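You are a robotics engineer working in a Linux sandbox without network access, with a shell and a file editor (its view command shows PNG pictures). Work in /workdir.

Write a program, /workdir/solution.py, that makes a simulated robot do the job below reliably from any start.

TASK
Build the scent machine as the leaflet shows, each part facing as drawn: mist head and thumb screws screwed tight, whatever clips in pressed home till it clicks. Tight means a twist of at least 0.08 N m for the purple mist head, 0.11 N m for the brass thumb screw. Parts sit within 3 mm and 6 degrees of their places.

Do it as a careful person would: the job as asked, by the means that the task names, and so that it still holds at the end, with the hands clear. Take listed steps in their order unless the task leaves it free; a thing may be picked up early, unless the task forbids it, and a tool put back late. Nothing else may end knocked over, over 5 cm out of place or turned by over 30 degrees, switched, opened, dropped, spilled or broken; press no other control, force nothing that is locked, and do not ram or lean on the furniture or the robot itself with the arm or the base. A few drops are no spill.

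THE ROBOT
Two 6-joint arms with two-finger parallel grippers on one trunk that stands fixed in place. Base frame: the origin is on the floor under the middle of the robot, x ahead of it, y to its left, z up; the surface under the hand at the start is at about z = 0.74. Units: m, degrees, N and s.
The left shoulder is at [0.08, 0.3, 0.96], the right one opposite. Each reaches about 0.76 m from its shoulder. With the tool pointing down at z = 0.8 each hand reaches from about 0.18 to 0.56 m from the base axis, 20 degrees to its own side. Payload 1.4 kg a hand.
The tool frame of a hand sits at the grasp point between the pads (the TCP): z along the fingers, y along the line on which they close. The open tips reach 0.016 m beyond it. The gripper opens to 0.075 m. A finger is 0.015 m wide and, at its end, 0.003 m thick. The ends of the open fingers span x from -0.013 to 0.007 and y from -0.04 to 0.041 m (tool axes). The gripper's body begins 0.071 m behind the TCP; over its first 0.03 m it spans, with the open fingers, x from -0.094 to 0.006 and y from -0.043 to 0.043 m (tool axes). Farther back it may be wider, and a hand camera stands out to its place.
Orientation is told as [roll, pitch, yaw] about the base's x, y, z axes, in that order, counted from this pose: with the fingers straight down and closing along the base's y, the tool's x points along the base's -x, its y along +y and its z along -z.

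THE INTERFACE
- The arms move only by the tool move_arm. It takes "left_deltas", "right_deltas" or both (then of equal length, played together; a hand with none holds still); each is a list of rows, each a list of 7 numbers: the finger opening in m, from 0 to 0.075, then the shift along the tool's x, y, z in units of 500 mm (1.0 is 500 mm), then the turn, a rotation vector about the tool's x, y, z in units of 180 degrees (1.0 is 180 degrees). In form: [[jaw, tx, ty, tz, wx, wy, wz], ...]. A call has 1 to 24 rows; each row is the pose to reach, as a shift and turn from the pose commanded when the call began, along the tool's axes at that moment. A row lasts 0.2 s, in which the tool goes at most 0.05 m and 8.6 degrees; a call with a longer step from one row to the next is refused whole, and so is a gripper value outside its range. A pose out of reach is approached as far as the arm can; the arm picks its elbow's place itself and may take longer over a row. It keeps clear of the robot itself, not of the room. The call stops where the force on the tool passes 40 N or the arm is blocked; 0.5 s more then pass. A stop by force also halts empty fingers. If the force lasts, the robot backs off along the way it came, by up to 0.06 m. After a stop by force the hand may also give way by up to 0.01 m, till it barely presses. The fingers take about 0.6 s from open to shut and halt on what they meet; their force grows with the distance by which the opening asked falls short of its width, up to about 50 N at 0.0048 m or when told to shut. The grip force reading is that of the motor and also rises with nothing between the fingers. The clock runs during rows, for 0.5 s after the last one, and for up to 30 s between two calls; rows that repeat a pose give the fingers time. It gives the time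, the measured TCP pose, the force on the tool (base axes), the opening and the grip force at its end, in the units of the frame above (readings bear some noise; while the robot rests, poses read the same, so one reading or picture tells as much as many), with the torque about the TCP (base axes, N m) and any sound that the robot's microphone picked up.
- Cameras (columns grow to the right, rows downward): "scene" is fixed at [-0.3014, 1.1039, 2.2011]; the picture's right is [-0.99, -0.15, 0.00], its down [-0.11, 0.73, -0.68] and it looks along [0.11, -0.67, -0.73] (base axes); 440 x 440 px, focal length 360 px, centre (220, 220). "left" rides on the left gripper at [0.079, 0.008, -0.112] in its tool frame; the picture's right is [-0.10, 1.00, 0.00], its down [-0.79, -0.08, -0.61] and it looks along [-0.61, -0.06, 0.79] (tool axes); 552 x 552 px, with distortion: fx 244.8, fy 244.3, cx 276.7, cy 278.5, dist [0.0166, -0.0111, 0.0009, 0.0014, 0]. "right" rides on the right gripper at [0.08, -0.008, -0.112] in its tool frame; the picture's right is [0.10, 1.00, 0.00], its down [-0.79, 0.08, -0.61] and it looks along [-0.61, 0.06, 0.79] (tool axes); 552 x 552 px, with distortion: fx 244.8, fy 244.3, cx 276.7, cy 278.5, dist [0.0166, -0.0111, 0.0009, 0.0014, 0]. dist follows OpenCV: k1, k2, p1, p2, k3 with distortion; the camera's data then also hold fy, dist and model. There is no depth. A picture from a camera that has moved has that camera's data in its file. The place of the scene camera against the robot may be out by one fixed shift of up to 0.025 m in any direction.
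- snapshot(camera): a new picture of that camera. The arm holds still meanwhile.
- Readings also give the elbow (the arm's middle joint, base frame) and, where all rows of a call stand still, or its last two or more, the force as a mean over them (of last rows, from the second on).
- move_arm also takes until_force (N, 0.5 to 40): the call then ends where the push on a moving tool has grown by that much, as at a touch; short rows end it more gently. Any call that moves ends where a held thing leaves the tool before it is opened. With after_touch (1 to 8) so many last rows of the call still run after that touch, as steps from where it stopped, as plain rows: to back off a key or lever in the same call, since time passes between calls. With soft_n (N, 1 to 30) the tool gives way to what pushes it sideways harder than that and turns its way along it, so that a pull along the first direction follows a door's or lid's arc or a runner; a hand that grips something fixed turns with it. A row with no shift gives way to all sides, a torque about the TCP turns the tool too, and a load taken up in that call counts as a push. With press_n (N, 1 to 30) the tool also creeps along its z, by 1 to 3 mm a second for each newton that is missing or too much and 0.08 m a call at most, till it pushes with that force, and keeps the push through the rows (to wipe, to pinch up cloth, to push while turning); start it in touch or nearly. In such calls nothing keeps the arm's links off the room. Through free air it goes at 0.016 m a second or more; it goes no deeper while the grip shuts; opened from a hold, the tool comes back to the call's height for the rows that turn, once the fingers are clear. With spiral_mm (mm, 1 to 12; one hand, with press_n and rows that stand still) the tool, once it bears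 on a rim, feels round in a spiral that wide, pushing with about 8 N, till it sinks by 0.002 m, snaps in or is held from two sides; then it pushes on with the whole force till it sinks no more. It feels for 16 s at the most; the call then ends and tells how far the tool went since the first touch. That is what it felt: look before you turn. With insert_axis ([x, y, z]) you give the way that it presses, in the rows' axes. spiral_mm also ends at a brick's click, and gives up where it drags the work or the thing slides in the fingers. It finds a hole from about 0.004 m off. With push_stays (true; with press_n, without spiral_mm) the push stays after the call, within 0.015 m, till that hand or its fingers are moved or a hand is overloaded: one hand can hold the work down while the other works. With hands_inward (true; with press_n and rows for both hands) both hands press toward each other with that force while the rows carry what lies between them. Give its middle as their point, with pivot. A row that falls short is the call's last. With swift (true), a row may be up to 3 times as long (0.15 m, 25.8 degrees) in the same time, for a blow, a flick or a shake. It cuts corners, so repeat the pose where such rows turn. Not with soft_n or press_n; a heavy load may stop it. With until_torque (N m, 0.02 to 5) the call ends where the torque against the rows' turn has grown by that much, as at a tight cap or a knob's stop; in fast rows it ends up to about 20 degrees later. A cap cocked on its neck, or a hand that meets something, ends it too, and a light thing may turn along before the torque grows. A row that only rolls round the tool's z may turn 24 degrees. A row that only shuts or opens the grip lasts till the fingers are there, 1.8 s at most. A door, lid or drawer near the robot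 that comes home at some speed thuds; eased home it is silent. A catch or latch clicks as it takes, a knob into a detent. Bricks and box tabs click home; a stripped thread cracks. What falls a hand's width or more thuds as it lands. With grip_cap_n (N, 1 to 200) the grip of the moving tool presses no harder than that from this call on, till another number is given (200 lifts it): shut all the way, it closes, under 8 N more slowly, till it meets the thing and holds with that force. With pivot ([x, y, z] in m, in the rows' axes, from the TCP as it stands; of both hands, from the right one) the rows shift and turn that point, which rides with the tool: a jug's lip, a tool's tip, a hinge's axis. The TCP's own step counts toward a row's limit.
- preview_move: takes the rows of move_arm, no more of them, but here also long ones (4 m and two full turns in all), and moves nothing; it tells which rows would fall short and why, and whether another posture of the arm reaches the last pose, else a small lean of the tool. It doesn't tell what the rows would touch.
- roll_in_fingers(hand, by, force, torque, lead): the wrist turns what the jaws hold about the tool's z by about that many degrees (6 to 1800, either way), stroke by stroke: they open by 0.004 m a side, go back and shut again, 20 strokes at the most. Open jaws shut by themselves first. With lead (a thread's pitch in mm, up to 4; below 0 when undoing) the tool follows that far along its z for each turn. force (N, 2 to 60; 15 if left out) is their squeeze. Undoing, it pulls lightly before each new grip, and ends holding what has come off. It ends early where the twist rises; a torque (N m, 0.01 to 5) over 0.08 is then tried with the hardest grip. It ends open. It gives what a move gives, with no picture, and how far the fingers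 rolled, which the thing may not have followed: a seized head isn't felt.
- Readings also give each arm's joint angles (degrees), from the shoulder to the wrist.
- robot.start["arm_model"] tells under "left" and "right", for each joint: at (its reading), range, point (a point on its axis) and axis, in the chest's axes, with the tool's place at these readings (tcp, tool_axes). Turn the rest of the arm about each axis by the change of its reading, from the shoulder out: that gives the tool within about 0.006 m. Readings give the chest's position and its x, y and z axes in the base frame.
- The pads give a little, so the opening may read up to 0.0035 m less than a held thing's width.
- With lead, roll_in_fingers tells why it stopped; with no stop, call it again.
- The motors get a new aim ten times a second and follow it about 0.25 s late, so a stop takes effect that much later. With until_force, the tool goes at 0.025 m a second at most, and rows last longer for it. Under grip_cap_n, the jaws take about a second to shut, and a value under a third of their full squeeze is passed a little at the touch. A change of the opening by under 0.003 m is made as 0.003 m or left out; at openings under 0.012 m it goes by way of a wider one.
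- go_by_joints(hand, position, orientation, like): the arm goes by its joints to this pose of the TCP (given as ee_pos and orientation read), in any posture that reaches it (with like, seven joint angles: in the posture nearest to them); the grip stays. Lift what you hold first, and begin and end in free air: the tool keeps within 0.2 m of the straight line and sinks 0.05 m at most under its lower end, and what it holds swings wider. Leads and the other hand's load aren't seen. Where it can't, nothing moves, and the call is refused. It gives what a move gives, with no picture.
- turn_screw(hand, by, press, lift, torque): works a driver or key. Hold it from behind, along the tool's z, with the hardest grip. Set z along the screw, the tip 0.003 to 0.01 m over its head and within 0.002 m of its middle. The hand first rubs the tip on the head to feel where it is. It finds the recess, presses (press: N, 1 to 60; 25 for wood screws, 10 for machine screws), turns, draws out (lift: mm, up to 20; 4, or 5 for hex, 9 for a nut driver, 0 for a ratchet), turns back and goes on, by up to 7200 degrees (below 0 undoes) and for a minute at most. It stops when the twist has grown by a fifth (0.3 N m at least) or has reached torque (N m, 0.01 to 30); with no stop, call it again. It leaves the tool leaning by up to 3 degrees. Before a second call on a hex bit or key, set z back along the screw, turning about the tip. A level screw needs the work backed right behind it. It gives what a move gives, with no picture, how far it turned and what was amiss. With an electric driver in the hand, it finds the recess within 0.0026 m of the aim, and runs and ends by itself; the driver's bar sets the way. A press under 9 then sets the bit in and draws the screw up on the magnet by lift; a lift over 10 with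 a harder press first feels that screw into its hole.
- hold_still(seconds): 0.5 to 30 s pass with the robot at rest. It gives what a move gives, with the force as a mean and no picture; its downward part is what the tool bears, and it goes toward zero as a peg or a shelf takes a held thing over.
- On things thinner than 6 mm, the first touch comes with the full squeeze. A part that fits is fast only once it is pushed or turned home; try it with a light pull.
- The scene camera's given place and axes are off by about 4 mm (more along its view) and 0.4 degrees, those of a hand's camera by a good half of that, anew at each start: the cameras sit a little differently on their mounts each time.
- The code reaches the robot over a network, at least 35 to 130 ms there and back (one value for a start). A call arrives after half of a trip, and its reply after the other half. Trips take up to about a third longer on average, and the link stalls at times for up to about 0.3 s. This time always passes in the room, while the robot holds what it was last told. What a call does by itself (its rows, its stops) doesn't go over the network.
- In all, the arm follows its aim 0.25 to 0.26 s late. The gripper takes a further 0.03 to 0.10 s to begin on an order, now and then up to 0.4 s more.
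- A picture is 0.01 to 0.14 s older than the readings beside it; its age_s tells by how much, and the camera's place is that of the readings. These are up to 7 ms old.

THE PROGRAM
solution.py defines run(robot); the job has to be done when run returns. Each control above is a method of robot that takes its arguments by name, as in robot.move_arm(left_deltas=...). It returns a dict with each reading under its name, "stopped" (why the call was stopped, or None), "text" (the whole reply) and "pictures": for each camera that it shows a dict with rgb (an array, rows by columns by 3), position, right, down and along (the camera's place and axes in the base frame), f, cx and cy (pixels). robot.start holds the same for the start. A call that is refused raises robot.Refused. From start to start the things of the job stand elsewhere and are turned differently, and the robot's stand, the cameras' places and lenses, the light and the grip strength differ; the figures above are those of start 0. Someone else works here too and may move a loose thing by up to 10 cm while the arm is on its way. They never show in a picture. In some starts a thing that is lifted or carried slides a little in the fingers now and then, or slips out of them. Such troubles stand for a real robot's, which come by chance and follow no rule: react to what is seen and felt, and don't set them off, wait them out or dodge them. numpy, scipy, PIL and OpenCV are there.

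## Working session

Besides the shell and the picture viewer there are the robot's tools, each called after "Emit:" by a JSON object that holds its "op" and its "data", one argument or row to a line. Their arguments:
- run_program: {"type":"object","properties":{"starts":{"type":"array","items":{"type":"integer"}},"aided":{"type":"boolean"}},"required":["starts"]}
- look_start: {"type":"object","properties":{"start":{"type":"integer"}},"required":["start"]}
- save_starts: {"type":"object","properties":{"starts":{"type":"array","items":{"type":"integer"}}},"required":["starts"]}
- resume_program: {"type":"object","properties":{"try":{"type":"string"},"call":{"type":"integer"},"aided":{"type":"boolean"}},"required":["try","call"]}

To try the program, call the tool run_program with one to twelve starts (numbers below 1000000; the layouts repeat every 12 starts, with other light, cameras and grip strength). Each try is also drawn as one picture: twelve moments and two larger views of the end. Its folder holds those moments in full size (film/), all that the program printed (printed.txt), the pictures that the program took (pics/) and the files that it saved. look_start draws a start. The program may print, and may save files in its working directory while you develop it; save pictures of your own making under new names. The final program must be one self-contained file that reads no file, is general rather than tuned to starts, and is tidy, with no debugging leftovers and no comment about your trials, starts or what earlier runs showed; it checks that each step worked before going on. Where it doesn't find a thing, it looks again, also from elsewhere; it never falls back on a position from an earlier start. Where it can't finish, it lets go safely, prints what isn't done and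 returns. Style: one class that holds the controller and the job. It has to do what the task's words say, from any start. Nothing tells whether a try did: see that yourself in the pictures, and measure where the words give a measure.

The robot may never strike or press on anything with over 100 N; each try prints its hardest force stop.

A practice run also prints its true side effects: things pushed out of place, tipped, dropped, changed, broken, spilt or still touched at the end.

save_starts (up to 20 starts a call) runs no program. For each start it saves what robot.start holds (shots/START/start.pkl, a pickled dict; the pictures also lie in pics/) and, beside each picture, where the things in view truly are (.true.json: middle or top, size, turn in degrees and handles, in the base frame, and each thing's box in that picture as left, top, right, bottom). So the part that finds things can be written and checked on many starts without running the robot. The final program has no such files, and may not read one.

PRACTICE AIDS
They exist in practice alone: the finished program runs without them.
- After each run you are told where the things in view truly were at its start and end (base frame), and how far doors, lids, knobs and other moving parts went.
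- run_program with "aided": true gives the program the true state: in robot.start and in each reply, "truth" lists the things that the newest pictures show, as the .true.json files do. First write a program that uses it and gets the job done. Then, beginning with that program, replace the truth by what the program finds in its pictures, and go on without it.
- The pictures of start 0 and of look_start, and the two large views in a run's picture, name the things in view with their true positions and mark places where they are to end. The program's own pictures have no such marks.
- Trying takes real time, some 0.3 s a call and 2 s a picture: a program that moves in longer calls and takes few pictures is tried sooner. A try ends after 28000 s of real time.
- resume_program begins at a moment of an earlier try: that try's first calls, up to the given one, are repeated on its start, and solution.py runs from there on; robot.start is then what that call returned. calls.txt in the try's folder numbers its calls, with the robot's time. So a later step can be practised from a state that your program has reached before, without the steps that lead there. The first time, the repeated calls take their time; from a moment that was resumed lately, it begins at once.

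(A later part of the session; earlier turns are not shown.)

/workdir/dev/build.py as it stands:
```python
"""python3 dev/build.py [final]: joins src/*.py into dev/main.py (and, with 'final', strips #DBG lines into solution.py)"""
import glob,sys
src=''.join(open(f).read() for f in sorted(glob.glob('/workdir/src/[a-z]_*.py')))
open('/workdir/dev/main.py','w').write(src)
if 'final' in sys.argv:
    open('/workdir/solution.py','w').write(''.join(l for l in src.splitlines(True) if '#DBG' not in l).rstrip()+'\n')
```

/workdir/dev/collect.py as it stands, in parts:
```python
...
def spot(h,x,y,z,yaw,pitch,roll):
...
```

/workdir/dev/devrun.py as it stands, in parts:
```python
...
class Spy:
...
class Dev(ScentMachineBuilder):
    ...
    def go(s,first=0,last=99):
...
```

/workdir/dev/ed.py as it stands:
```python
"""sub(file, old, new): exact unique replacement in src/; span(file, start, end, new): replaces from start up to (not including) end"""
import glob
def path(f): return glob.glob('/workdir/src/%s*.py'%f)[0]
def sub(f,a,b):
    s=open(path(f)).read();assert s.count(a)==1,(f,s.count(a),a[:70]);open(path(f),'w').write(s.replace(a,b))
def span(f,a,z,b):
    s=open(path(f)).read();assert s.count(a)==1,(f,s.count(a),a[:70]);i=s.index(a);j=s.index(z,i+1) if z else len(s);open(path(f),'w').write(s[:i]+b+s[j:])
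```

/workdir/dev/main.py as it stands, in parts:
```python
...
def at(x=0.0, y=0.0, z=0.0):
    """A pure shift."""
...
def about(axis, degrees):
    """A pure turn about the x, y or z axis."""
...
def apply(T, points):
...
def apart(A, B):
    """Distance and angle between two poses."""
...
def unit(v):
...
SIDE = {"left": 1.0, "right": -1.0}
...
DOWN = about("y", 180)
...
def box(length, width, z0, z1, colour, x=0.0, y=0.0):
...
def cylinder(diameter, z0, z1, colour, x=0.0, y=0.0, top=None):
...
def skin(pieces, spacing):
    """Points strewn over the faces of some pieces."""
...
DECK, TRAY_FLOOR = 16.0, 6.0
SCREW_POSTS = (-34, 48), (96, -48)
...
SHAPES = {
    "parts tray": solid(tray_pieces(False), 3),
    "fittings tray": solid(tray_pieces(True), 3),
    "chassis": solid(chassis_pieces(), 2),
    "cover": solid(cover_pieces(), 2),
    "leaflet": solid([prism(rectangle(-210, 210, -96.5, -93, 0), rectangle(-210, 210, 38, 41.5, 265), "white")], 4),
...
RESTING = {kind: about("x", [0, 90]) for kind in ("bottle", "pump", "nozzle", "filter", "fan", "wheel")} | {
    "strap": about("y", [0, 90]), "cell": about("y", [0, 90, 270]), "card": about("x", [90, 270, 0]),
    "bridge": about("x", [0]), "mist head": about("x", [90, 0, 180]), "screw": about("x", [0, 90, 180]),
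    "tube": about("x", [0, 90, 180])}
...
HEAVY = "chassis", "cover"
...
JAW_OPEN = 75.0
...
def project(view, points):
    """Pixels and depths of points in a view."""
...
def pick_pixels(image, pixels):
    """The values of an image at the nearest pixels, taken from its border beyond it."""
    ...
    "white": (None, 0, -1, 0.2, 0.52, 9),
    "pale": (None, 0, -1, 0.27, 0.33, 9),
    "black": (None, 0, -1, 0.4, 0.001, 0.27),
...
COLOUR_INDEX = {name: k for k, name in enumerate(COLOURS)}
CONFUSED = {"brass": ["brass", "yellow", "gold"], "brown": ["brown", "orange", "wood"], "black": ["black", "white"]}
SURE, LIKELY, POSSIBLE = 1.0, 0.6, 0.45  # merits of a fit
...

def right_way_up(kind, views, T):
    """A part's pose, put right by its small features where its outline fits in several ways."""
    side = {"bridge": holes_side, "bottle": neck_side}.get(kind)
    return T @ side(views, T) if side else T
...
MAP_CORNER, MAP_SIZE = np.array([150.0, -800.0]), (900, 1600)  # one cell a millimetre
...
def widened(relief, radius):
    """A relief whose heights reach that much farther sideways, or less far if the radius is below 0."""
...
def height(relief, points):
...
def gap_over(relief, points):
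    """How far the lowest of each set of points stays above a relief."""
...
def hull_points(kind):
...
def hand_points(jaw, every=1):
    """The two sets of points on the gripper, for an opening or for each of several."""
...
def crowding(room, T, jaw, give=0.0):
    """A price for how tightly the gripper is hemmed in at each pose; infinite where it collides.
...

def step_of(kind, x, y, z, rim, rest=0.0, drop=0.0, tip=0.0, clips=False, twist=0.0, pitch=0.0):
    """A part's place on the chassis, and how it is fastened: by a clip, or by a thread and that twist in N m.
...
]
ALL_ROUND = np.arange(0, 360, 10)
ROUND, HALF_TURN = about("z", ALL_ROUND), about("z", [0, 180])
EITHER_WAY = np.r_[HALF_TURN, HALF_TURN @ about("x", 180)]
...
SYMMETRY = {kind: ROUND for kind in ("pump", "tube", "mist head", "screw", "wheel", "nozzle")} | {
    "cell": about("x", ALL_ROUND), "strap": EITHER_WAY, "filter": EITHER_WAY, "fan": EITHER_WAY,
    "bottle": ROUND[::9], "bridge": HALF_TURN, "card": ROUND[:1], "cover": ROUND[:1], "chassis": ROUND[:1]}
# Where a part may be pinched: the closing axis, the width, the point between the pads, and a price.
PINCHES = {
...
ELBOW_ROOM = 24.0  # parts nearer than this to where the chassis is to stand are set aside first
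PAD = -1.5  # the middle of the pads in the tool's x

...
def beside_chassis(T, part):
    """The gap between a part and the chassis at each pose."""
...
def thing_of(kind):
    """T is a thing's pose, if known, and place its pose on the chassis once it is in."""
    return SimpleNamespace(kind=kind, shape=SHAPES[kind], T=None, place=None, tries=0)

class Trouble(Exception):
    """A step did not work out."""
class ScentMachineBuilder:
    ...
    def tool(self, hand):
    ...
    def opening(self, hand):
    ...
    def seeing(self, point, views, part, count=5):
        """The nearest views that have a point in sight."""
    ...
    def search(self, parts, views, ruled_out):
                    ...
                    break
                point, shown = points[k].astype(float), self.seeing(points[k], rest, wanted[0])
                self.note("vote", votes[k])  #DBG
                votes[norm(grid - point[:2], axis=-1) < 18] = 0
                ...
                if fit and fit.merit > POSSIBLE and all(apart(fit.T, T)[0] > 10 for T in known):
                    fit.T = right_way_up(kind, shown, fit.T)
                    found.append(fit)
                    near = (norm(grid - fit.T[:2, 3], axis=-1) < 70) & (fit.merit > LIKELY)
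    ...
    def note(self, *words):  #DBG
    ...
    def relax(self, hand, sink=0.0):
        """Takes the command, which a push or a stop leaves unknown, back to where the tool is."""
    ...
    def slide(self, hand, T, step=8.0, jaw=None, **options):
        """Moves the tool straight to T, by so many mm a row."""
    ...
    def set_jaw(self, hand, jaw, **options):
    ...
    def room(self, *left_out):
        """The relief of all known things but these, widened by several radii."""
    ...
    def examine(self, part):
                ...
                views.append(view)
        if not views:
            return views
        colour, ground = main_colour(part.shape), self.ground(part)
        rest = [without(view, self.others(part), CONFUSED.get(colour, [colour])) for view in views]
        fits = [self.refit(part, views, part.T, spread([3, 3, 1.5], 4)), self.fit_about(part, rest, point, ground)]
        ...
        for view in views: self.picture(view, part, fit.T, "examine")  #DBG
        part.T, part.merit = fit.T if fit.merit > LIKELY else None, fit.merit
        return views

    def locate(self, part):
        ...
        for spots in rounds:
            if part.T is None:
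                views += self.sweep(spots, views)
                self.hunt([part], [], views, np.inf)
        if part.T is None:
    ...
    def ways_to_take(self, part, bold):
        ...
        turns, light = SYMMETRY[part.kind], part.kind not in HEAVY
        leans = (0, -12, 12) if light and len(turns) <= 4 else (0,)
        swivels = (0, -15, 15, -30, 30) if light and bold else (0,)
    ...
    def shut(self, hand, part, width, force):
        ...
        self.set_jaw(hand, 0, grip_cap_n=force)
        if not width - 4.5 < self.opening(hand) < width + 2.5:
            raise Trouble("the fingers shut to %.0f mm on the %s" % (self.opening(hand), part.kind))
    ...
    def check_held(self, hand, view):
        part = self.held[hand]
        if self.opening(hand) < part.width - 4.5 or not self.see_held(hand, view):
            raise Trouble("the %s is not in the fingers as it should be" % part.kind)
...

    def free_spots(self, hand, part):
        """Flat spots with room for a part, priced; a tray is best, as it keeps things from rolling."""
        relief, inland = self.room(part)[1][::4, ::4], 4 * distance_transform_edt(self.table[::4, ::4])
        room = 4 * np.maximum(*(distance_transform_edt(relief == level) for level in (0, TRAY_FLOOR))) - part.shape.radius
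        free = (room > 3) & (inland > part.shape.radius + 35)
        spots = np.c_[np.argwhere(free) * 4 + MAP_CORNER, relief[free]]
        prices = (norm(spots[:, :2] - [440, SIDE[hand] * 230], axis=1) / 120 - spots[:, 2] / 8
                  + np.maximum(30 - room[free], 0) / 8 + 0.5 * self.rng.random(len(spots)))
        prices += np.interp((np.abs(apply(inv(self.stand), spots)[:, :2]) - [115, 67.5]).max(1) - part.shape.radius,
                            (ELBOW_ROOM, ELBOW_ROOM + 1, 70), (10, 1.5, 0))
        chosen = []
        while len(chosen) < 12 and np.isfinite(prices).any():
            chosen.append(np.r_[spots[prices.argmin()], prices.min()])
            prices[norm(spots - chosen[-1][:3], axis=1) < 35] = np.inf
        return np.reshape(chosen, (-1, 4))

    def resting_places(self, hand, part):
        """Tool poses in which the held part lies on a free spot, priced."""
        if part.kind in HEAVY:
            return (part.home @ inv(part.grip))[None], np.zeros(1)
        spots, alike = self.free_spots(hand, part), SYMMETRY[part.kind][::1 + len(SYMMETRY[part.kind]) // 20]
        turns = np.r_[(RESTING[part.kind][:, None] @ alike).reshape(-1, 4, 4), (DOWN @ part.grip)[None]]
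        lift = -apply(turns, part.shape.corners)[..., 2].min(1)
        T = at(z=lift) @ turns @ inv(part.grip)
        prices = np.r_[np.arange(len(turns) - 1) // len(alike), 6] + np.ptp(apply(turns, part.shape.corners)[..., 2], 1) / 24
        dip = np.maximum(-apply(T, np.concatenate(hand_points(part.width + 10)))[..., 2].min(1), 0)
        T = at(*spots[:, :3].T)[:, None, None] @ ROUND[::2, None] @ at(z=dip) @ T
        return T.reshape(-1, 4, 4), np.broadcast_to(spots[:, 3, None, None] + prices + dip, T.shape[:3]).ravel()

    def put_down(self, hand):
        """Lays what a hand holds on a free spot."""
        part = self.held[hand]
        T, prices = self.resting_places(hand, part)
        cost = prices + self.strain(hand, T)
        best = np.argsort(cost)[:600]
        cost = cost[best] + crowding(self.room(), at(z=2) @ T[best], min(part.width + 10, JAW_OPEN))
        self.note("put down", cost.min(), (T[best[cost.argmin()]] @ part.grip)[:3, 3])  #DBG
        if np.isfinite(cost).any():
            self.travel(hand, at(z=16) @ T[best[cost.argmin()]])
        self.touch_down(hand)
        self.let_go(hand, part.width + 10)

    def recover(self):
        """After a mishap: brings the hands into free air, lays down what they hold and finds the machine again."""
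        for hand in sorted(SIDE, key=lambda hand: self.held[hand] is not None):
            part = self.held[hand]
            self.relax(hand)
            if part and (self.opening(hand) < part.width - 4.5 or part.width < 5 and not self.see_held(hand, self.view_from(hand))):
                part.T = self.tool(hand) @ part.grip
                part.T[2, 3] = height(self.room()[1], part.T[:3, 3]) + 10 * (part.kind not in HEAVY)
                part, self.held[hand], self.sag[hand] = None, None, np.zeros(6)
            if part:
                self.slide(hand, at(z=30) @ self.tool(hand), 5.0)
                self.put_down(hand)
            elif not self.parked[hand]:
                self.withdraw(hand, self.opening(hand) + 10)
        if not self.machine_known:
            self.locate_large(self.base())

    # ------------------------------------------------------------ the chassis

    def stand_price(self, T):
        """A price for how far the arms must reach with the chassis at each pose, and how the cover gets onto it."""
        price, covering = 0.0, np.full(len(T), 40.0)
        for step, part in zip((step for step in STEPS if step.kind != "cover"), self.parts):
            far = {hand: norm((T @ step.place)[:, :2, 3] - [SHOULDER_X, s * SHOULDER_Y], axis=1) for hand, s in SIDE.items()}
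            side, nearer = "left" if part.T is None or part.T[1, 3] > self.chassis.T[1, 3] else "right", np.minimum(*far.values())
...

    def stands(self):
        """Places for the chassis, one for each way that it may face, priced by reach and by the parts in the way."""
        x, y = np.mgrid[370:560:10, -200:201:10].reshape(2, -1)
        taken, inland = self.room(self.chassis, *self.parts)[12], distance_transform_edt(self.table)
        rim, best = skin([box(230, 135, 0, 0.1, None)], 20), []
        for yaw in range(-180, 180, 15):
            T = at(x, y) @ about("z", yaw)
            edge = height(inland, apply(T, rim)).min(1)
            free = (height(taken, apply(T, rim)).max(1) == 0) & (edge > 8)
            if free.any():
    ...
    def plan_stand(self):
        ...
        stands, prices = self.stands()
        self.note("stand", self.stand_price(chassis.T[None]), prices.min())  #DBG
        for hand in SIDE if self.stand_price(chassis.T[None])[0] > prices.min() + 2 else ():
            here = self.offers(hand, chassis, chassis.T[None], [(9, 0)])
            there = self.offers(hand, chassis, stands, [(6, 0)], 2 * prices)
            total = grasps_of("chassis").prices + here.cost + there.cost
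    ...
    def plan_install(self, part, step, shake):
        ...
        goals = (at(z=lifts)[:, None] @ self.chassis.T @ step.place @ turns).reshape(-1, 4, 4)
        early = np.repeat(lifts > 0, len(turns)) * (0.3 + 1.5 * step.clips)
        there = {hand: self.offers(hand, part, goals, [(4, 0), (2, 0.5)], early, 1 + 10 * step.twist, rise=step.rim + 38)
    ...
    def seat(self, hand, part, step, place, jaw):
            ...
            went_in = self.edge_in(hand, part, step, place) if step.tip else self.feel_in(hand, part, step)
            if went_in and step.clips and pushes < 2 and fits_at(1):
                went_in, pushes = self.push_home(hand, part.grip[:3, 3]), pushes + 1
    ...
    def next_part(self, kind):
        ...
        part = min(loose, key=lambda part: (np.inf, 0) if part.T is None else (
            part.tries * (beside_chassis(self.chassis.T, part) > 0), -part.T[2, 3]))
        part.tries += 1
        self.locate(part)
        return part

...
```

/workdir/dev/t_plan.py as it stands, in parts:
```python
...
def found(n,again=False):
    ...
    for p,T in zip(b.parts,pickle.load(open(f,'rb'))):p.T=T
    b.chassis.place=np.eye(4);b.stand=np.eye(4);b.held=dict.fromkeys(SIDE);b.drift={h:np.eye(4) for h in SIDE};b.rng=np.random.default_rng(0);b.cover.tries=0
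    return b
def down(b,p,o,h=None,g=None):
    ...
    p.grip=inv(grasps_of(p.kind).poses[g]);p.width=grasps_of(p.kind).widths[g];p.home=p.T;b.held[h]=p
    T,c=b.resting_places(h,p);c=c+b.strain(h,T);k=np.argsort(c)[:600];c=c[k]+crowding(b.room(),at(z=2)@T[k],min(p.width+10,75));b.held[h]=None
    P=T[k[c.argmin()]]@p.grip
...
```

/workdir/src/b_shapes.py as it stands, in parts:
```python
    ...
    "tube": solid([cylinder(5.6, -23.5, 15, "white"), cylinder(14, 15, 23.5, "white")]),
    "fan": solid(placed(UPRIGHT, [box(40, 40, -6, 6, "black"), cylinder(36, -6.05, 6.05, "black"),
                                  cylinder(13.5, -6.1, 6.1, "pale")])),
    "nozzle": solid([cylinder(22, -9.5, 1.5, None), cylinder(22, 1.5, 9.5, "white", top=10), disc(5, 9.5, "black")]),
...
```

```bash
cd /workdir; python3 - <<'E'
import sys;sys.path.insert(0,'dev')
from ed import *
sub('d',', "black": ["black", "white"]}','}')
E
python3 dev/build.py; cd dev;  python3 t4.py 40:fan 52:fan 45:fan 2>&1 | cut -c1-500; python3 t5.py 40:fan 52:fan 45:fan 43:fan 47:fan && echo ok
```

```text
40:fan [array([ 416., -397.,   23.])]
   0.46 [ 420. -400.   24.] 0.56 0.29; 0.21 [ 440. -428.   13.] 0.22 0.16; 0.16 [ 444. -316.   15.] 0.43 0.28; 0.14 [424. 356.  13.] 0.27 0.16; 0.14 [452. 360.  13.] 0.37 0.06; 0.13 [ 436. -356.   15.] 0.20 0.21; 0.13 [ 436. -488.   14.] 0.26 0.17; 0.13 [556. 360.  13.] 0.23 0.21; 0.13 [ 456. -360.   13.] 0.21 0.21; 0.12 [496. 360.  13.] 0.22 0.15; 0.12 [416. 312.  13.] 0.27 0.21; 0.12 [ 436. -448.   14.] 0.17 0.17;
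52:fan [array([ 420., -397.,   23.])]
   0.45 [ 420. -400.   24.] 0.68 0.26; 0.18 [ 444. -316.   15.] 0.24 0.17; 0.17 [ 448. -412.   13.] 0.29 0.09; 0.16 [ 448. -356.   15.] 0.16 0.13; 0.16 [ 432. -300.   15.] 0.39 0.26; 0.16 [ 436. -440.   14.] 0.22 0.16; 0.15 [ 436. -280.   15.] 0.37 0.23; 0.15 [ 428. -360.   13.] 0.27 0.18; 0.14 [ 392. -392.   43.] 0.26 0.16; 0.14 [420. 356.  13.] 0.26 0.19; 0.14 [ 440. -480.   14.] 0.28 0.14; 0.13 [ 440. -460.   14.] 0.21 0.17;
45:fan [array([ 628., -342.,   26.])]
   0.60 [ 624. -340.   24.] 0.50 0.22; 0.26 [ 612. -324.   37.] 0.29 0.17; 0.26 [ 640. -356.   13.] 0.24 0.23; 0.20 [ 604. -344.   37.] 0.28 0.16; 0.18 [ 648. -332.   13.] 0.50 0.19; 0.18 [464. 328.  33.] 0.24 0.13; 0.17 [416. 344.  13.] 0.38 0.23; 0.16 [ 444. -312.   15.] 0.51 0.28; 0.15 [444. 352.  13.] 0.42 0.20; 0.13 [408. 316.  24.] 0.47 0.14; 0.13 [460. 196.  13.] 0.14 0.14; 0.13 [516. 356.  13.] 0.24 0.13;
0.46/0.24/133 0.53/0.26/131 0.49/0.25/133 0.50/0.32/46 0.57/0.27/48 0.54/0.31/47 0.45/0.21/126 0.57/0.28/48 0.55/0.32/132 0.53/0.28/49 0.52/0.22/91 0.57/0.25/90 
 40:fan [ 420.53 -398.25   23.3 ] [ 416.39 -396.8    23.  ] 0.0
0.68/0.22/131 0.69/0.26/48 0.65/0.26/90 0.47/0.23/129 0.62/0.20/93 0.68/0.24/90 0.52/0.27/130 0.69/0.22/47 0.69/0.22/49 0.63/0.20/47 0.66/0.23/131 0.68/0.22/131 
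 52:fan [ 421.27 -398.23   24.07] [ 420.46 -397.32   23.  ] 0.0
0.49/0.19/0 0.31/0.16/0 0.28/0.31/92 0.49/0.20/0 0.50/0.19/1 0.27/0.20/1 0.50/0.17/1 0.26/0.21/0 0.50/0.24/180 0.50/0.19/1 0.27/0.17/1 0.30/0.17/0 
 45:fan [ 629.08 -341.98   26.03] [ 628.5  -341.89   26.  ] 0.0
0.73/0.44/1 0.73/0.44/0 0.73/0.44/1 0.73/0.46/179 0.73/0.45/1 0.73/0.44/1 0.74/0.43/1 0.72/0.44/1 0.73/0.44/1 0.73/0.44/1 0.73/0.47/179 0.73/0.46/179 
 43:fan [ 612.11 -444.15   26.04] [ 610.19 -444.87   26.  ] 0.0
0.74/0.61/91 0.73/0.60/89 0.74/0.60/89 0.73/0.60/89 0.73/0.60/89 0.73/0.60/89 0.73/0.60/89 0.73/0.62/89 0.74/0.60/89 0.73/0.60/89 0.74/0.60/89 0.74/0.59/89 
 47:fan [ 566.98 -388.94    5.23] [ 565.9  -388.94    6.  ] 0.10576951696939396
ok
```

View /workdir/pics/m.png

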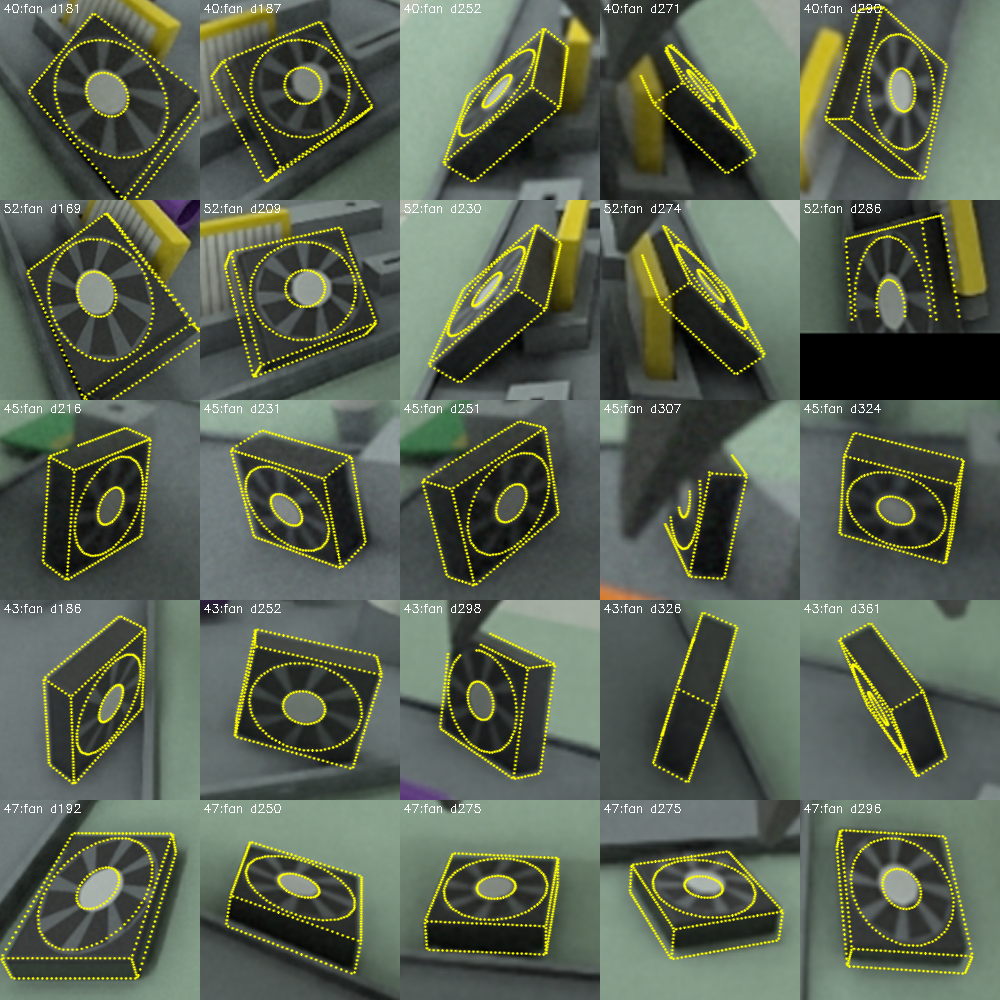

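```bash
cd /workdir/dev; cat > face.py <<'E'
from t_plan import *
ims=[]
def rect(v,T,side,n=240,half=22,y=6):
    u=np.linspace(-half,half,n);X,Z=np.meshgrid(u,-u);P=np.stack([X,0*X+side*y,Z],-1)
    px=project(v,apply(T,P.reshape(-1,3)))[0].reshape(n,n,2).astype('f4');im=cv2.remap(v.image.astype('f4')/64,px,None,cv2.INTER_CUBIC)
    lo,hi=np.percentile(im,[1,97]);return np.ascontiguousarray((np.clip((im-lo)/(hi-lo),0,1)**.7*255).astype('u1')[...,::-1])
for a in sys.argv[1:]:
    n,kind=a.split(':');b=found(n);part=[p for p in b.parts if p.kind==kind][0];T=part.T
    tr=[(p,y,t) for k,p,y,t in b.truth if k==kind][0]
    if tr[2]<5:T=at(*T[:3,3])@about('z',np.degrees(np.arctan2(T[1,1],T[0,1]))-90)
    if tr[2]<5 and np.cos(np.radians(tr[1])-np.arctan2(T[1,0],T[0,0]))<0:T=T@about('z',180)
    for side in(-1,1):
        V=b.seeing(T[:3,3],b.views,part,20);sc=[side*T[:3,1]@unit(v.T[:3,3]-T[:3,3])/norm(v.T[:3,3]-T[:3,3])**1.5 for v in V]
        im=rect(V[np.argmax(sc)],T,side,y=6 if kind=='fan' else 4);cv2.putText(im,'%s %+d t%d'%(a,side,tr[2]),(3,12),0,.45,(0,255,255),1);ims.append(im)
show(ims,8)
E
python3 face.py 36:fan 38:fan 41:fan 42:fan 43:fan 44:fan 46:fan 49:fan 39:fan 47:fan 36:filter 43:filter && echo ok
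```

```text
ok
```

View /workdir/pics/m.png

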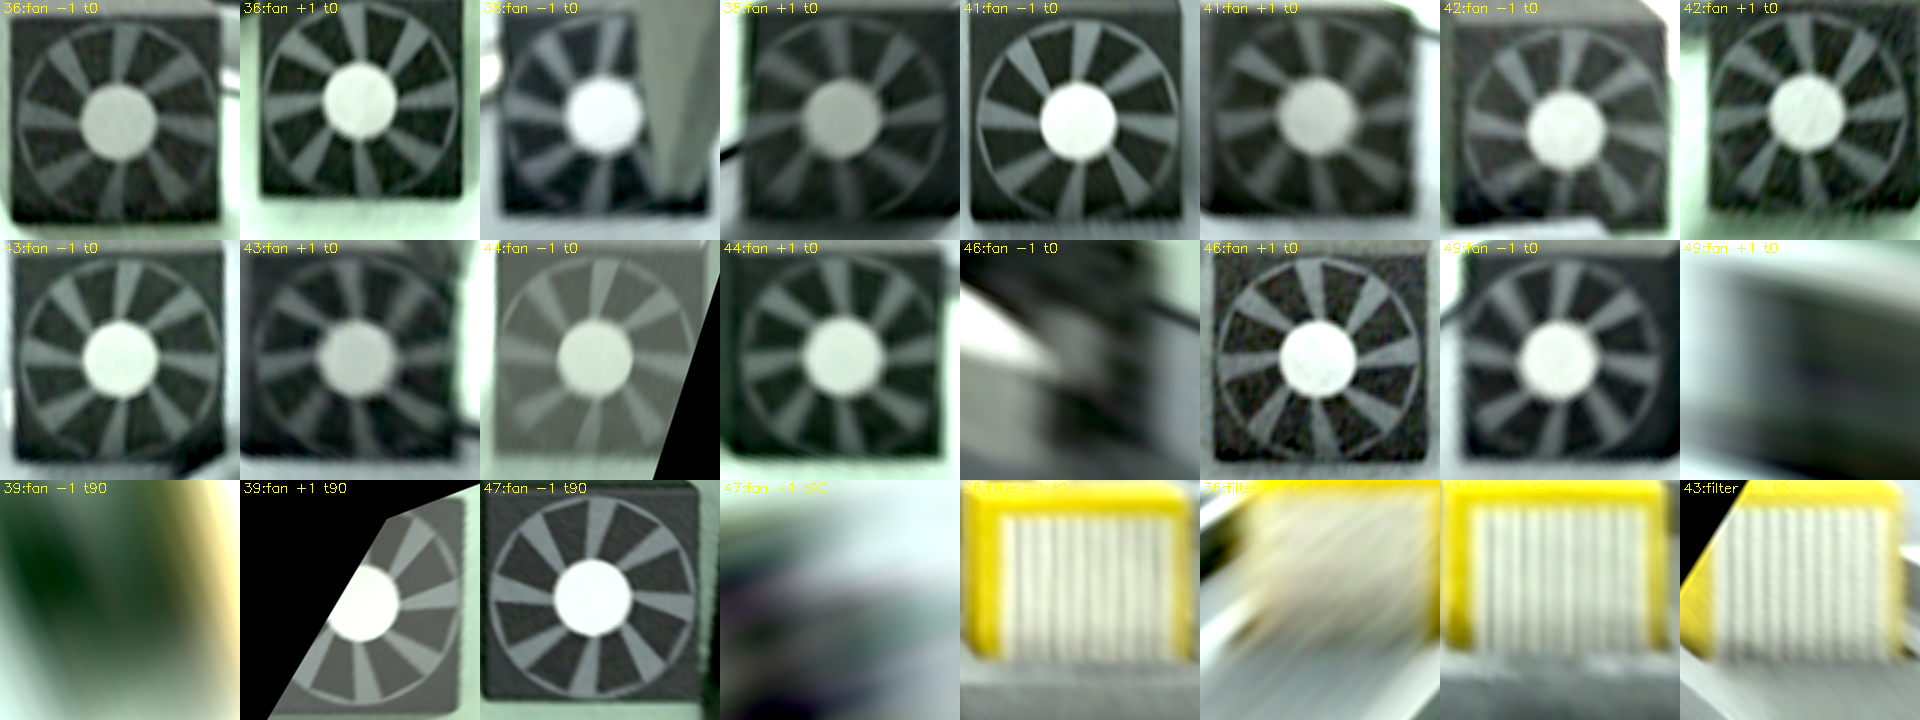

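```bash
cd /workdir; python3 - <<'E'
import sys;sys.path.insert(0,'dev')
from ed import *
sub('b','''box(40, 40, -6, 6, "black"), cylinder(36, -6.05, 6.05, "black"),
                                  cylinder(13.5, -6.1, 6.1, "pale")])),''','''box(40, 40, -6, 6, "black"), cylinder(13.6, -6.1, 6.1, "pale")])),''')
sub('d','(None, 0, -1, 0.27, 0.33, 9)','(None, 0, -1, 0.27, 0.28, 9)')
sub('d','''def right_way_up''','''def pleats_way(views, T):
    """The turn about its face that brings the filter's model at T to have its pleats run as the views show them."""
    steps, score = np.arange(-13, 13, 0.8), 0.3 * (abs(T[2, 2]) - abs(T[2, 0]))
    for view in views:
        facing = T[:3, 1] @ unit(view.T[:3, 3] - T[:3, 3])
        face = np.stack(np.broadcast_arrays(steps[:, None], 4 * np.sign(facing), steps), -1)
        shades = pick_pixels(view.image[..., 2], project(view, apply(T, face))[0])
        across, along = (np.median(np.abs(np.diff(shades.mean(axis)))) for axis in (1, 0))
        score += facing ** 2 * (across - along) / (across + along + 20)
    return about("y", 90 * (score < 0))


def right_way_up''')
sub('d','''{"bridge": holes_side, "bottle": neck_side}''','''{"bridge": holes_side, "bottle": neck_side, "filter": pleats_way}''')
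sub('f','''"filter": EITHER_WAY, "fan": EITHER_WAY,
    "bottle"''','''"filter": EITHER_WAY,
    "fan": np.r_[EITHER_WAY, EITHER_WAY @ about("y", 90)],
    "bottle"''')
sub('q','if light and len(turns) <= 4 else','if light and len(turns) <= 8 else')
# pushes
span('f','def step_of','ALL_ROUND =','''def step_of(kind, x, y, z, rim, rest=0.0, drop=0.0, tip=0.0, clips=False, pushes=0, twist=0.0, pitch=0.0):
    """A part's place on the chassis, and how it is fastened: by a clip, or by a thread and that twist in N m.

    rim, rest and drop are heights above that place: where the part first meets its seat, where
    it lies till it is fastened, and from where it may be let go. A part that has a snug pocket
    is tipped by that angle to find it. One that clips is pushed so many times while it is still
    held, and only then left to the fingertips.
    """
    return SimpleNamespace(kind=kind, place=at(x, y, z), rim=rim, rest=rest, drop=drop, tip=tip, clips=clips,
                           pushes=pushes, twist=twist, pitch=pitch)


STEPS = [step_of("cell", -74.9, y, 23.2, 12.5, 6, 5.5, tip=5, clips=True) for y in (-38.25, 38.25, -12.75, 12.75)] + [
    step_of("card", 66, -20, 27, 8.5, 4.5, 3, tip=6, clips=True, pushes=2),
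    step_of("strap", -75, 0, 35.5, 7, 1.5, clips=True, pushes=2),
    step_of("filter", -8, -46, 24, 12, drop=3, tip=6),
    step_of("fan", -8, -22, 24, 12, drop=3, tip=6),
    step_of("bottle", 68, 25, 27, 12, tip=7),
    step_of("pump", -12, 18, 29, 12, tip=8),
    step_of("tube", 68, 25, 35, 38.5, drop=12),
    step_of("bridge", 5, 18, 54, 7, 1, clips=True, pushes=2),
    step_of("mist head", 68, 25, 64, 18.5, 6, 6, twist=0.08, pitch=3),
    step_of("cover", 0, 0, 3, 86, tip=3),
    *(step_of("screw", x, y, 79, 13, 4, 7, twist=0.11, pitch=0.8) for x, y in SCREW_POSTS),
    step_of("wheel", 45, -47, 87, 8, 2.5, 2, clips=True, pushes=2),
    step_of("nozzle", 68, 25, 89, 8.5, 5.5, 1, clips=True, pushes=2),
]
''')
sub('r','(0.3 + 1.5 * step.clips)','(0.3 + 0.75 * step.pushes)')
sub('r','if went_in and step.clips and pushes < 2 and fits_at(1):','if went_in and pushes < step.pushes and fits_at(1):')
# distrust
sub('m','''    """T is a thing's pose, if known, and place its pose on the chassis once it is in."""
    return SimpleNamespace(kind=kind, shape=SHAPES[kind], T=None, place=None, tries=0)''','''    """T is a thing's pose, if known, place its pose on the chassis once it is in, and tries where it was reached for."""
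    return SimpleNamespace(kind=kind, shape=SHAPES[kind], T=None, place=None, tries=[])''')
sub('p','''        if not views:
            return views
''','''        if not views:
            part.T = None
            return views
''')
sub('p','''        part.T, part.merit = fit.T if fit.merit > LIKELY else None, fit.merit
''','''        part.merit = fit.merit - 0.1 * min(sum(apart(fit.T, T)[0] < 10 for T in part.tries), 3)
        part.T = fit.T if part.merit > LIKELY else None
''')
sub('p','''        if part.T is None:
            raise Trouble("the %s is not to be found"''','''        if part.T is None:
            part.tries = []
            raise Trouble("the %s is not to be found"''')
sub('r','''            part.tries * (beside_chassis(self.chassis.T, part) > 0), -part.T[2, 3]))
        part.tries += 1
        self.locate(part)
''','''            len(part.tries) * (beside_chassis(self.chassis.T, part) > 0), -part.T[2, 3]))
        self.locate(part)
        part.tries.append(part.T)
''')
# holding
sub('q','''        if not width - 4.5 < self.opening(hand) < width + 2.5:''','''        if not max(width - 4.5, EMPTY) < self.opening(hand) < width + 2.5:''')
sub('q','''if self.opening(hand) < part.width - 4.5 or not self.see_held(hand, view):''','''if self.opening(hand) < max(part.width - 4.5, EMPTY) or not self.see_held(hand, view):''')
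sub('f','''PAD = -1.5''','''EMPTY = 1.5  # fingers that shut closer than this hold nothing
PAD = -1.5''')
span('q','''    def put_down(self, hand):''','''    # ------------------------------------------------------------ the chassis''','''    def put_down(self, hand):
        """Lays what a hand holds on a free spot."""
        part = self.held[hand]
        T, prices = self.resting_places(hand, part)
        cost, jaw = prices + self.strain(hand, T), min(part.width + 10, JAW_OPEN)
        order = np.argsort(cost)[:np.isfinite(cost).sum()]
        for start in range(0, len(order), 500):
            k = order[start:start + 500]
            total = cost[k] + crowding(self.room(), at(z=2) @ T[k], jaw)
            if np.isfinite(total).any():
                self.note("put down", total.min(), (T[k[total.argmin()]] @ part.grip)[:3, 3])  #DBG
                self.travel(hand, at(z=16) @ T[k[total.argmin()]])
                break
        self.touch_down(hand)
        self.let_go(hand, jaw)

    def recover(self):
        """After a mishap: brings the hands into free air, lays down what they hold and finds the machine again."""
        for hand in sorted(SIDE, key=lambda hand: self.held[hand] is not None):
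            part = self.held[hand]
            self.relax(hand)
            if part:
                self.set_jaw(hand, 0)
                part.width = self.opening(hand) + 1
            if part and self.opening(hand) < EMPTY:
                part.T = self.tool(hand) @ part.grip
                part.T[2, 3] = height(self.room()[1], part.T[:3, 3]) + 10 * (part.kind not in HEAVY)
                part, self.held[hand], self.sag[hand] = None, None, np.zeros(6)
            if part:
                self.slide(hand, at(z=30) @ self.tool(hand), 5.0)
                self.put_down(hand)
            elif not self.parked[hand]:
                self.withdraw(hand, self.opening(hand) + 10)
        if not self.machine_known:
            self.locate_large(self.base())

''')
E
sed -i 's/b.cover.tries=0/b.cover.tries=[]/' dev/t_plan.py
python3 - <<'E'
s=open('/workdir/dev/t_plan.py').read()
s=s.replace("k=np.argsort(c)[:600];c=c[k]+crowding","k=np.argsort(c)[:3000];c=c[k]+crowding")
open('/workdir/dev/t_plan.py','w').write(s)
E
python3 dev/build.py; cd dev; (python3 t_plan.py again 36 38 39 40 41 42 43 44 > /tmp/a.txt & python3 t_plan.py again 45 46 47 49 50 52 > /tmp/b.txt; wait); cat /tmp/a.txt /tmp/b.txt
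```

```text
36 nozzle e2 tilt 1/0 sup 0.65 like 0.22
36 stand 15 [ 390. -100.  -90.] aside [] cell 4.8 cell 6.3 cell 2.2 cell 3.6 card 7.9HH stra 4.1 filt 0.0 fan 0.8 bott 1.3 pump 2.5 tube 3.4 brid 0.7 mist 3.8 cove 2.5 scre 3.9 scre 0.4 whee 1.1 nozz 4.5 (38s)
38 tube e2 tilt 85/84 sup 0.68 like 0.26; nozzle e4 tilt 1/0 sup 0.66 like 0.17
38 stand 76 [450.  30. -90.] aside [] cell 4.0 cell 5.8 cell 7.8H cell 8.8 card 6.0H stra 3.6 filt 0.3 fan 1.4 bott 1.2 pump 1.7 tube 8.2 brid 4.6H mist 9.0H cove 2.5 scre 5.7H scre 0.4 whee 1.6 nozz 2.0 (27s)
39 wheel e-1 tilt 1/0 sup 0.58 like 0.53; nozzle e-1 tilt 0/0 sup 0.53 like 0.20
39 stand 16 [ 400. -100.  -90.] aside [] cell 4.1 cell 9.1 cell 5.4 cell 6.1H card 7.9HH stra 3.3 filt 0.0 fan 9.6H bott 0.4 pump 3.1 tube 0.3 brid 3.0 mist 3.8 cove 2.2 scre 0.4 scre 0.4 whee 1.2 nozz 0.4 (29s)
40 cell e18 tilt 13/99 sup 0.79 like 0.73; fan e106 tilt 2/47 sup 0.51 like 0.28; tube e6 tilt 0/0 sup 0.64 like 0.30; wheel e-1 tilt 0/0 sup 0.92 like 0.43; nozzle e3 tilt 1/0 sup 0.71 like 0.25
40 stand 29 [420. -90. -90.] aside [] cell 4.0 cell 5.4 cell 1.2 cell 6.6H card 8.0HH stra 4.1 filt 0.0 fan 0.6 bott 0.2 pump 3.1 tube 0.3 brid 5.9 mist 4.5 cove 2.6 scre 1.0 scre 10.3H whee 1.2 nozz 5.5 (25s)
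41 cell e59 tilt 35/9 sup 0.87 like 0.63
41 stand 56 [430. -70. -90.] aside ['cell'] cell 7.1 cell 6.2 cell 6.6H cell 2.0 card 9.5HH stra 4.1 filt 0.0 fan 1.4 bott 1.2 pump 4.2 tube 1.1 brid 0.7 mist 4.1 cove 2.5 scre 5.2 scre 3.2 whee 1.2 nozz 0.9 (25s)
42 
42 stand 51 [440. 110. -90.] aside ['strap'] cell 6.4 cell 4.0 cell 2.1 cell 2.0 card 6.3H stra 2.0 filt 0.8 fan 2.1 bott 2.0 pump 2.5 tube 1.1 brid 8.8 mist 4.6H cove 2.5 scre 5.3 scre 0.4 whee 2.2 nozz 2.9 (27s)
43 
43 stand 61 [440.  20. -90.] aside ['cell'] cell 6.1 cell 8.3 cell 2.8 cell 2.0 card 7.6H stra 4.9 filt 0.0 fan 2.8 bott 2.0 pump 3.1 tube 0.3 brid 1.8 mist 4.0 cove 2.5 scre 2.4 scre 4.2 whee 0.4 nozz 2.0 (22s)
44 pump e3 tilt 2/0 sup 0.65 like 0.30
44 stand 38 [430.  90. -90.] aside [] cell 4.8 cell 5.3 cell 1.7 cell 6.7 card 7.0H stra 4.1 [down strap inf [630. 128.   5.]] filt 0.5 fan 1.4 bott 1.2 pump 2.0 tube 0.6 brid 5.5 mist 4.8H cove 2.5 scre 3.9 scre 1.9 whee 0.9 nozz 0.4 (22s)
45 fan e1 tilt 1/0 sup 0.63 like 0.24; pump e2 tilt 3/0 sup 0.64 like 0.32
45 stand 40 [430. -80. -90.] aside [] cell 4.0 cell 6.0 cell 5.3 cell 4.6 card 26.2DOWN -> 8.5HH stra 5.0 filt 0.0 fan 3.0 bott 0.1 pump 3.1 tube 0.3 brid 1.5 mist 6.8H cove 2.5 scre 0.6 scre 0.4 whee 2.0 nozz 8.5 (43s)
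46 nozzle e2 tilt 2/0 sup 0.65 like 0.21
46 stand 20 [400. -90. -90.] aside [] cell 7.8 cell 8.9 cell 3.4 cell 2.4 card 7.9HH stra 4.1 filt 0.1 fan 0.6 bott 0.1 pump 0.6 tube 1.9 brid 2.0 mist 5.9H cove 2.5 scre 3.2 scre 0.4 whee 1.7 nozz 5.8 (26s)
47 
47 stand 38 [430.  40. -90.] aside [] cell 4.0 cell 4.4 cell 6.0 cell 7.3H card 8.1HH stra 4.1 [down strap inf [630. 156.   5.]] filt 0.5 fan 5.5H bott 2.0 pump 1.9 tube 0.3 brid 1.2 mist 5.3 cove 2.5 scre 2.7 scre 0.4 whee 0.7 nozz 0.7 (31s)
49 nozzle e3 tilt 1/0 sup 0.50 like 0.30
49 stand 62 [440. -70. -90.] aside ['cell'] cell 9.4 cell 5.4 cell 1.2 cell 4.1 card 10.9HH stra 6.3 filt 0.0 [down filter inf [ 606. -316.   26.]] fan 0.6 bott 0.1 pump 0.6 tube 2.7 brid 1.4 mist 4.9 cove 2.5 scre 1.0 scre 3.9 whee 1.2 nozz 5.7 (35s)
50 
50 stand 57 [440.  40. -90.] aside [] cell 4.0 cell 5.6 cell 5.1 cell 10.7 card 6.0H stra 4.1 filt 0.3 fan 1.4 bott 1.2 pump 1.7 tube 9.2 brid 4.6H mist 9.3H cove 2.5 scre 5.6H scre 0.4 whee 1.2 nozz 1.1 (29s)
52 
52 stand 29 [420. -90. -90.] aside [] cell 4.0 cell 5.4 cell 6.1H cell 7.4H card 8.0HH [down card 8.8 [ 583. -403.   16.]] stra 4.1 filt 2.7 [down filter inf [ 614. -312.   26.]] fan 4.5H bott 0.1 pump 3.1 tube 0.3 brid 5.9 mist 4.6 cove 2.7 scre 1.0 scre 10.4H whee 1.3 nozz 8.6 (25s)
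```

```bash
cd /workdir; python3 - <<'E'
import sys;sys.path.insert(0,'dev')
from ed import *
sub('n','''                point, shown = points[k].astype(float), self.seeing(points[k], rest, wanted[0])
''','''                point, shown, vote = points[k].astype(float), self.seeing(points[k], rest, wanted[0]), votes[k]
''')
sub('n','''                    fit.T = right_way_up(kind, shown, fit.T)
''','''                    fit.T, fit.rank = right_way_up(kind, shown, fit.T), fit.rank + vote / 2
''')
span('q','''    def free_spots(self''','''    def recover(self''','''    def free_spots(self, hand, part):
        """Flat spots with room for a part, priced; a tray is best, as it keeps things from rolling."""
        relief, inland = self.room(part)[1][::4, ::4], 4 * distance_transform_edt(self.table[::4, ::4])
        room = 4 * np.maximum(*(distance_transform_edt(relief == level) for level in (0, TRAY_FLOOR))) - part.shape.radius
        free = (room > min(3, 30 - part.shape.radius)) & (inland > part.shape.radius + 30)
        spots = np.c_[np.argwhere(free) * 4 + MAP_CORNER, relief[free]]
        prices = (norm(spots[:, :2] - [440, SIDE[hand] * 230], axis=1) / 120 - spots[:, 2] / 8
                  + np.maximum(30 - room[free], 0) / 8 + 0.5 * self.rng.random(len(spots)))
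        prices += np.interp((np.abs(apply(inv(self.stand), spots)[:, :2]) - [115, 67.5]).max(1) - part.shape.radius,
                            (ELBOW_ROOM, ELBOW_ROOM + 1, 70), (10, 1.5, 0))
        chosen = []
        while len(chosen) < 20 and np.isfinite(prices).any():
            chosen.append(np.r_[spots[prices.argmin()], prices.min()])
            prices[norm(spots - chosen[-1][:3], axis=1) < 35] = np.inf
        return np.reshape(chosen, (-1, 4))

    def resting_places(self, hand, part):
        """Tool poses in which the held part lies on a free spot or, failing that, where it came from, priced."""
        home = (part.home @ inv(part.grip))[None]
        if part.kind in HEAVY:
            return home, np.zeros(1)
        spots, alike = self.free_spots(hand, part), SYMMETRY[part.kind][::1 + len(SYMMETRY[part.kind]) // 20]
        turns = np.r_[(RESTING[part.kind][:, None] @ alike).reshape(-1, 4, 4), (DOWN @ part.grip)[None]]
        lift = -apply(turns, part.shape.corners)[..., 2].min(1)
        T = at(z=lift) @ turns @ inv(part.grip)
        prices = np.r_[np.arange(len(turns) - 1) // len(alike), 6] + np.ptp(apply(turns, part.shape.corners)[..., 2], 1) / 24
        dip = np.maximum(-apply(T, np.concatenate(hand_points(part.width + 10)))[..., 2].min(1), 0)
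        T = at(*spots[:, :3].T)[:, None, None] @ ROUND[::2, None] @ at(z=dip) @ T
        prices = np.broadcast_to(spots[:, 3, None, None] + prices + dip, T.shape[:3]).ravel()
        T = T.reshape(-1, 4, 4)
        clear = gap_over(self.room()[5], apply(T @ part.grip, hull_points(part.kind))) > -1
        return np.r_[T[clear], home], np.r_[prices[clear], 15]

    def put_down(self, hand):
        """Lays what a hand holds on a free spot."""
        part = self.held[hand]
        T, prices = self.resting_places(hand, part)
        cost, jaw = prices + self.strain(hand, T), min(part.width + 10, JAW_OPEN)
        order = np.argsort(cost)[:np.isfinite(cost).sum()]
        for k in (order[start:start + 500] for start in range(0, len(order), 500)):
            total = cost[k] + crowding(self.room(), at(z=2) @ T[k], jaw)
            if np.isfinite(total).any():
                self.note("put down", total.min(), (T[k[total.argmin()]] @ part.grip)[:3, 3])  #DBG
                self.travel(hand, at(z=16) @ T[k[total.argmin()]])
                break
        self.touch_down(hand)
        self.let_go(hand, jaw)

''')
span('q','''    def stands(self):''','''        for yaw in range(-180''','''    def stands(self):
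        """Places for the chassis, one for each way that it may face, priced by reach and by the parts in the way."""
        x, y = np.mgrid[370:560:10, -200:201:10].reshape(2, -1)
        taken, inland = self.room(self.chassis, *self.parts)[12], distance_transform_edt(self.table)
        rim, best = hull_points("chassis"), []
''')
sub('q','''        self.note("stand", self.stand_price(chassis.T[None]), prices.min())  #DBG
        for hand in SIDE if self.stand_price(chassis.T[None])[0] > prices.min() + 2 else ():
''','''        self.note("stand", self.stand_price(chassis.T[None]), prices.min())  #DBG
        propped = gap_over(widened(self.room(chassis)[1], -4), apply(chassis.T, hull_points("chassis"))) < -3
        for hand in SIDE if propped or self.stand_price(chassis.T[None])[0] > prices.min() + 2 else ():
''')
E
python3 dev/build.py; cd dev; python3 - <<'E'
from main import *
print(hull_points('chassis').shape, len(skin([box(230, 135, 0, 0.1, None)], 20)))
E
(python3 t_plan.py again 40 44 > /tmp/a.txt & python3 t_plan.py 47 49 52 > /tmp/b.txt; wait); cat /tmp/a.txt /tmp/b.txt
```

```text
(802, 3) 151
40 cell e18 tilt 13/99 sup 0.79 like 0.73; fan e4 tilt 90/47 sup 0.55 like 0.26; tube e6 tilt 0/0 sup 0.64 like 0.30; wheel e-1 tilt 0/0 sup 0.92 like 0.43; nozzle e3 tilt 1/0 sup 0.71 like 0.25
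40 stand 29 [420. -90. -90.] aside [] cell 4.0 cell 5.4 cell 1.2 cell 6.6H card 8.0HH stra 4.1 filt 2.9 fan 4.5H bott 0.2 pump 3.1 tube 0.3 brid 5.9 mist 4.5 cove 2.6 scre 1.0 scre 10.3H whee 1.2 nozz 5.5 (40s)
44 pump e3 tilt 2/0 sup 0.65 like 0.30
44 stand 38 [430.  90. -90.] aside [] cell 4.8 cell 5.3 cell 1.7 cell 6.7 card 7.0H stra 4.1 filt 0.5 fan 1.4 bott 1.2 pump 2.0 tube 0.6 brid 5.5 mist 4.8H cove 2.5 scre 3.9 scre 1.9 whee 0.9 nozz 0.4 (26s)
47 stand 38 [430.  40. -90.] aside [] cell 4.0 cell 4.4 cell 6.0 cell 7.3H card 8.1HH stra 4.1 filt 0.5 fan 5.5H bott 2.0 pump 1.9 tube 0.3 brid 1.2 mist 5.3 cove 2.5 scre 2.7 scre 0.4 whee 0.7 nozz 0.7 (46s)
49 stand 62 [440. -70. -90.] aside ['cell'] cell 9.4 cell 5.4 cell 1.5 cell 4.1 card 10.9HH stra 6.3 filt 0.0 fan 0.6 bott 0.1 pump 0.6 tube 2.7 brid 1.4 mist 4.9 cove 2.5 scre 1.0 scre 3.9 whee 1.2 nozz 5.7 (40s)
52 stand 29 [420. -90. -90.] aside [] cell 4.0 cell 5.4 cell 6.1H cell 7.4H card 8.0HH stra 4.1 filt 2.7 fan 4.5H bott 0.1 pump 3.1 tube 0.3 brid 5.9 mist 4.6 cove 2.7 scre 1.0 scre 10.4H whee 1.3 nozz 8.6 (31s)
```

```bash
cd /workdir; python3 - <<'E'
import sys;sys.path.insert(0,'dev')
from ed import *
sub('q','''        rim, best = hull_points("chassis"), []
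''','''        best = []
''')
sub('q','''            edge = height(inland, apply(T, rim)).min(1)
            free = (height(taken, apply(T, rim)).max(1) == 0) & (edge > 8)''','''            edge = height(inland, apply(T, FOOT)).min(1)
            free = (height(taken, apply(T, FOOT)).max(1) == 0) & (edge > 8)''')
sub('q','''apply(chassis.T, hull_points("chassis"))) < -3''','''apply(chassis.T, FOOT)) < -3''')
sub('f','''EMPTY = 1.5''','''FOOT = skin([box(230, 135, 0, 0.1, None)], 20)  # points under the chassis
EMPTY = 1.5''')
E
python3 dev/build.py; cat > solution.py <<'E'
import sys;sys.path.insert(0,'/workdir/dev')
from devrun import *
def run(robot):
    Dev(Spy(robot)).go(-1,99)
E
cd dev; python3 t_plan.py 42; df -h /workdir | tail -1; du -sh /workdir/runs
```

```text
42 stand 51 [440. 110. -90.] aside ['strap'] cell 6.4 cell 4.0 cell 2.1 cell 2.0 card 6.3H stra 2.0 filt 0.8 fan 2.1 bott 2.0 pump 2.5 tube 1.1 brid 8.8 mist 4.6H cove 2.5 scre 5.3 scre 0.4 whee 2.2 nozz 2.9 (45s)
/dev/vda        252G  5.1G   77G   7% /
3.4G	/workdir/runs
```

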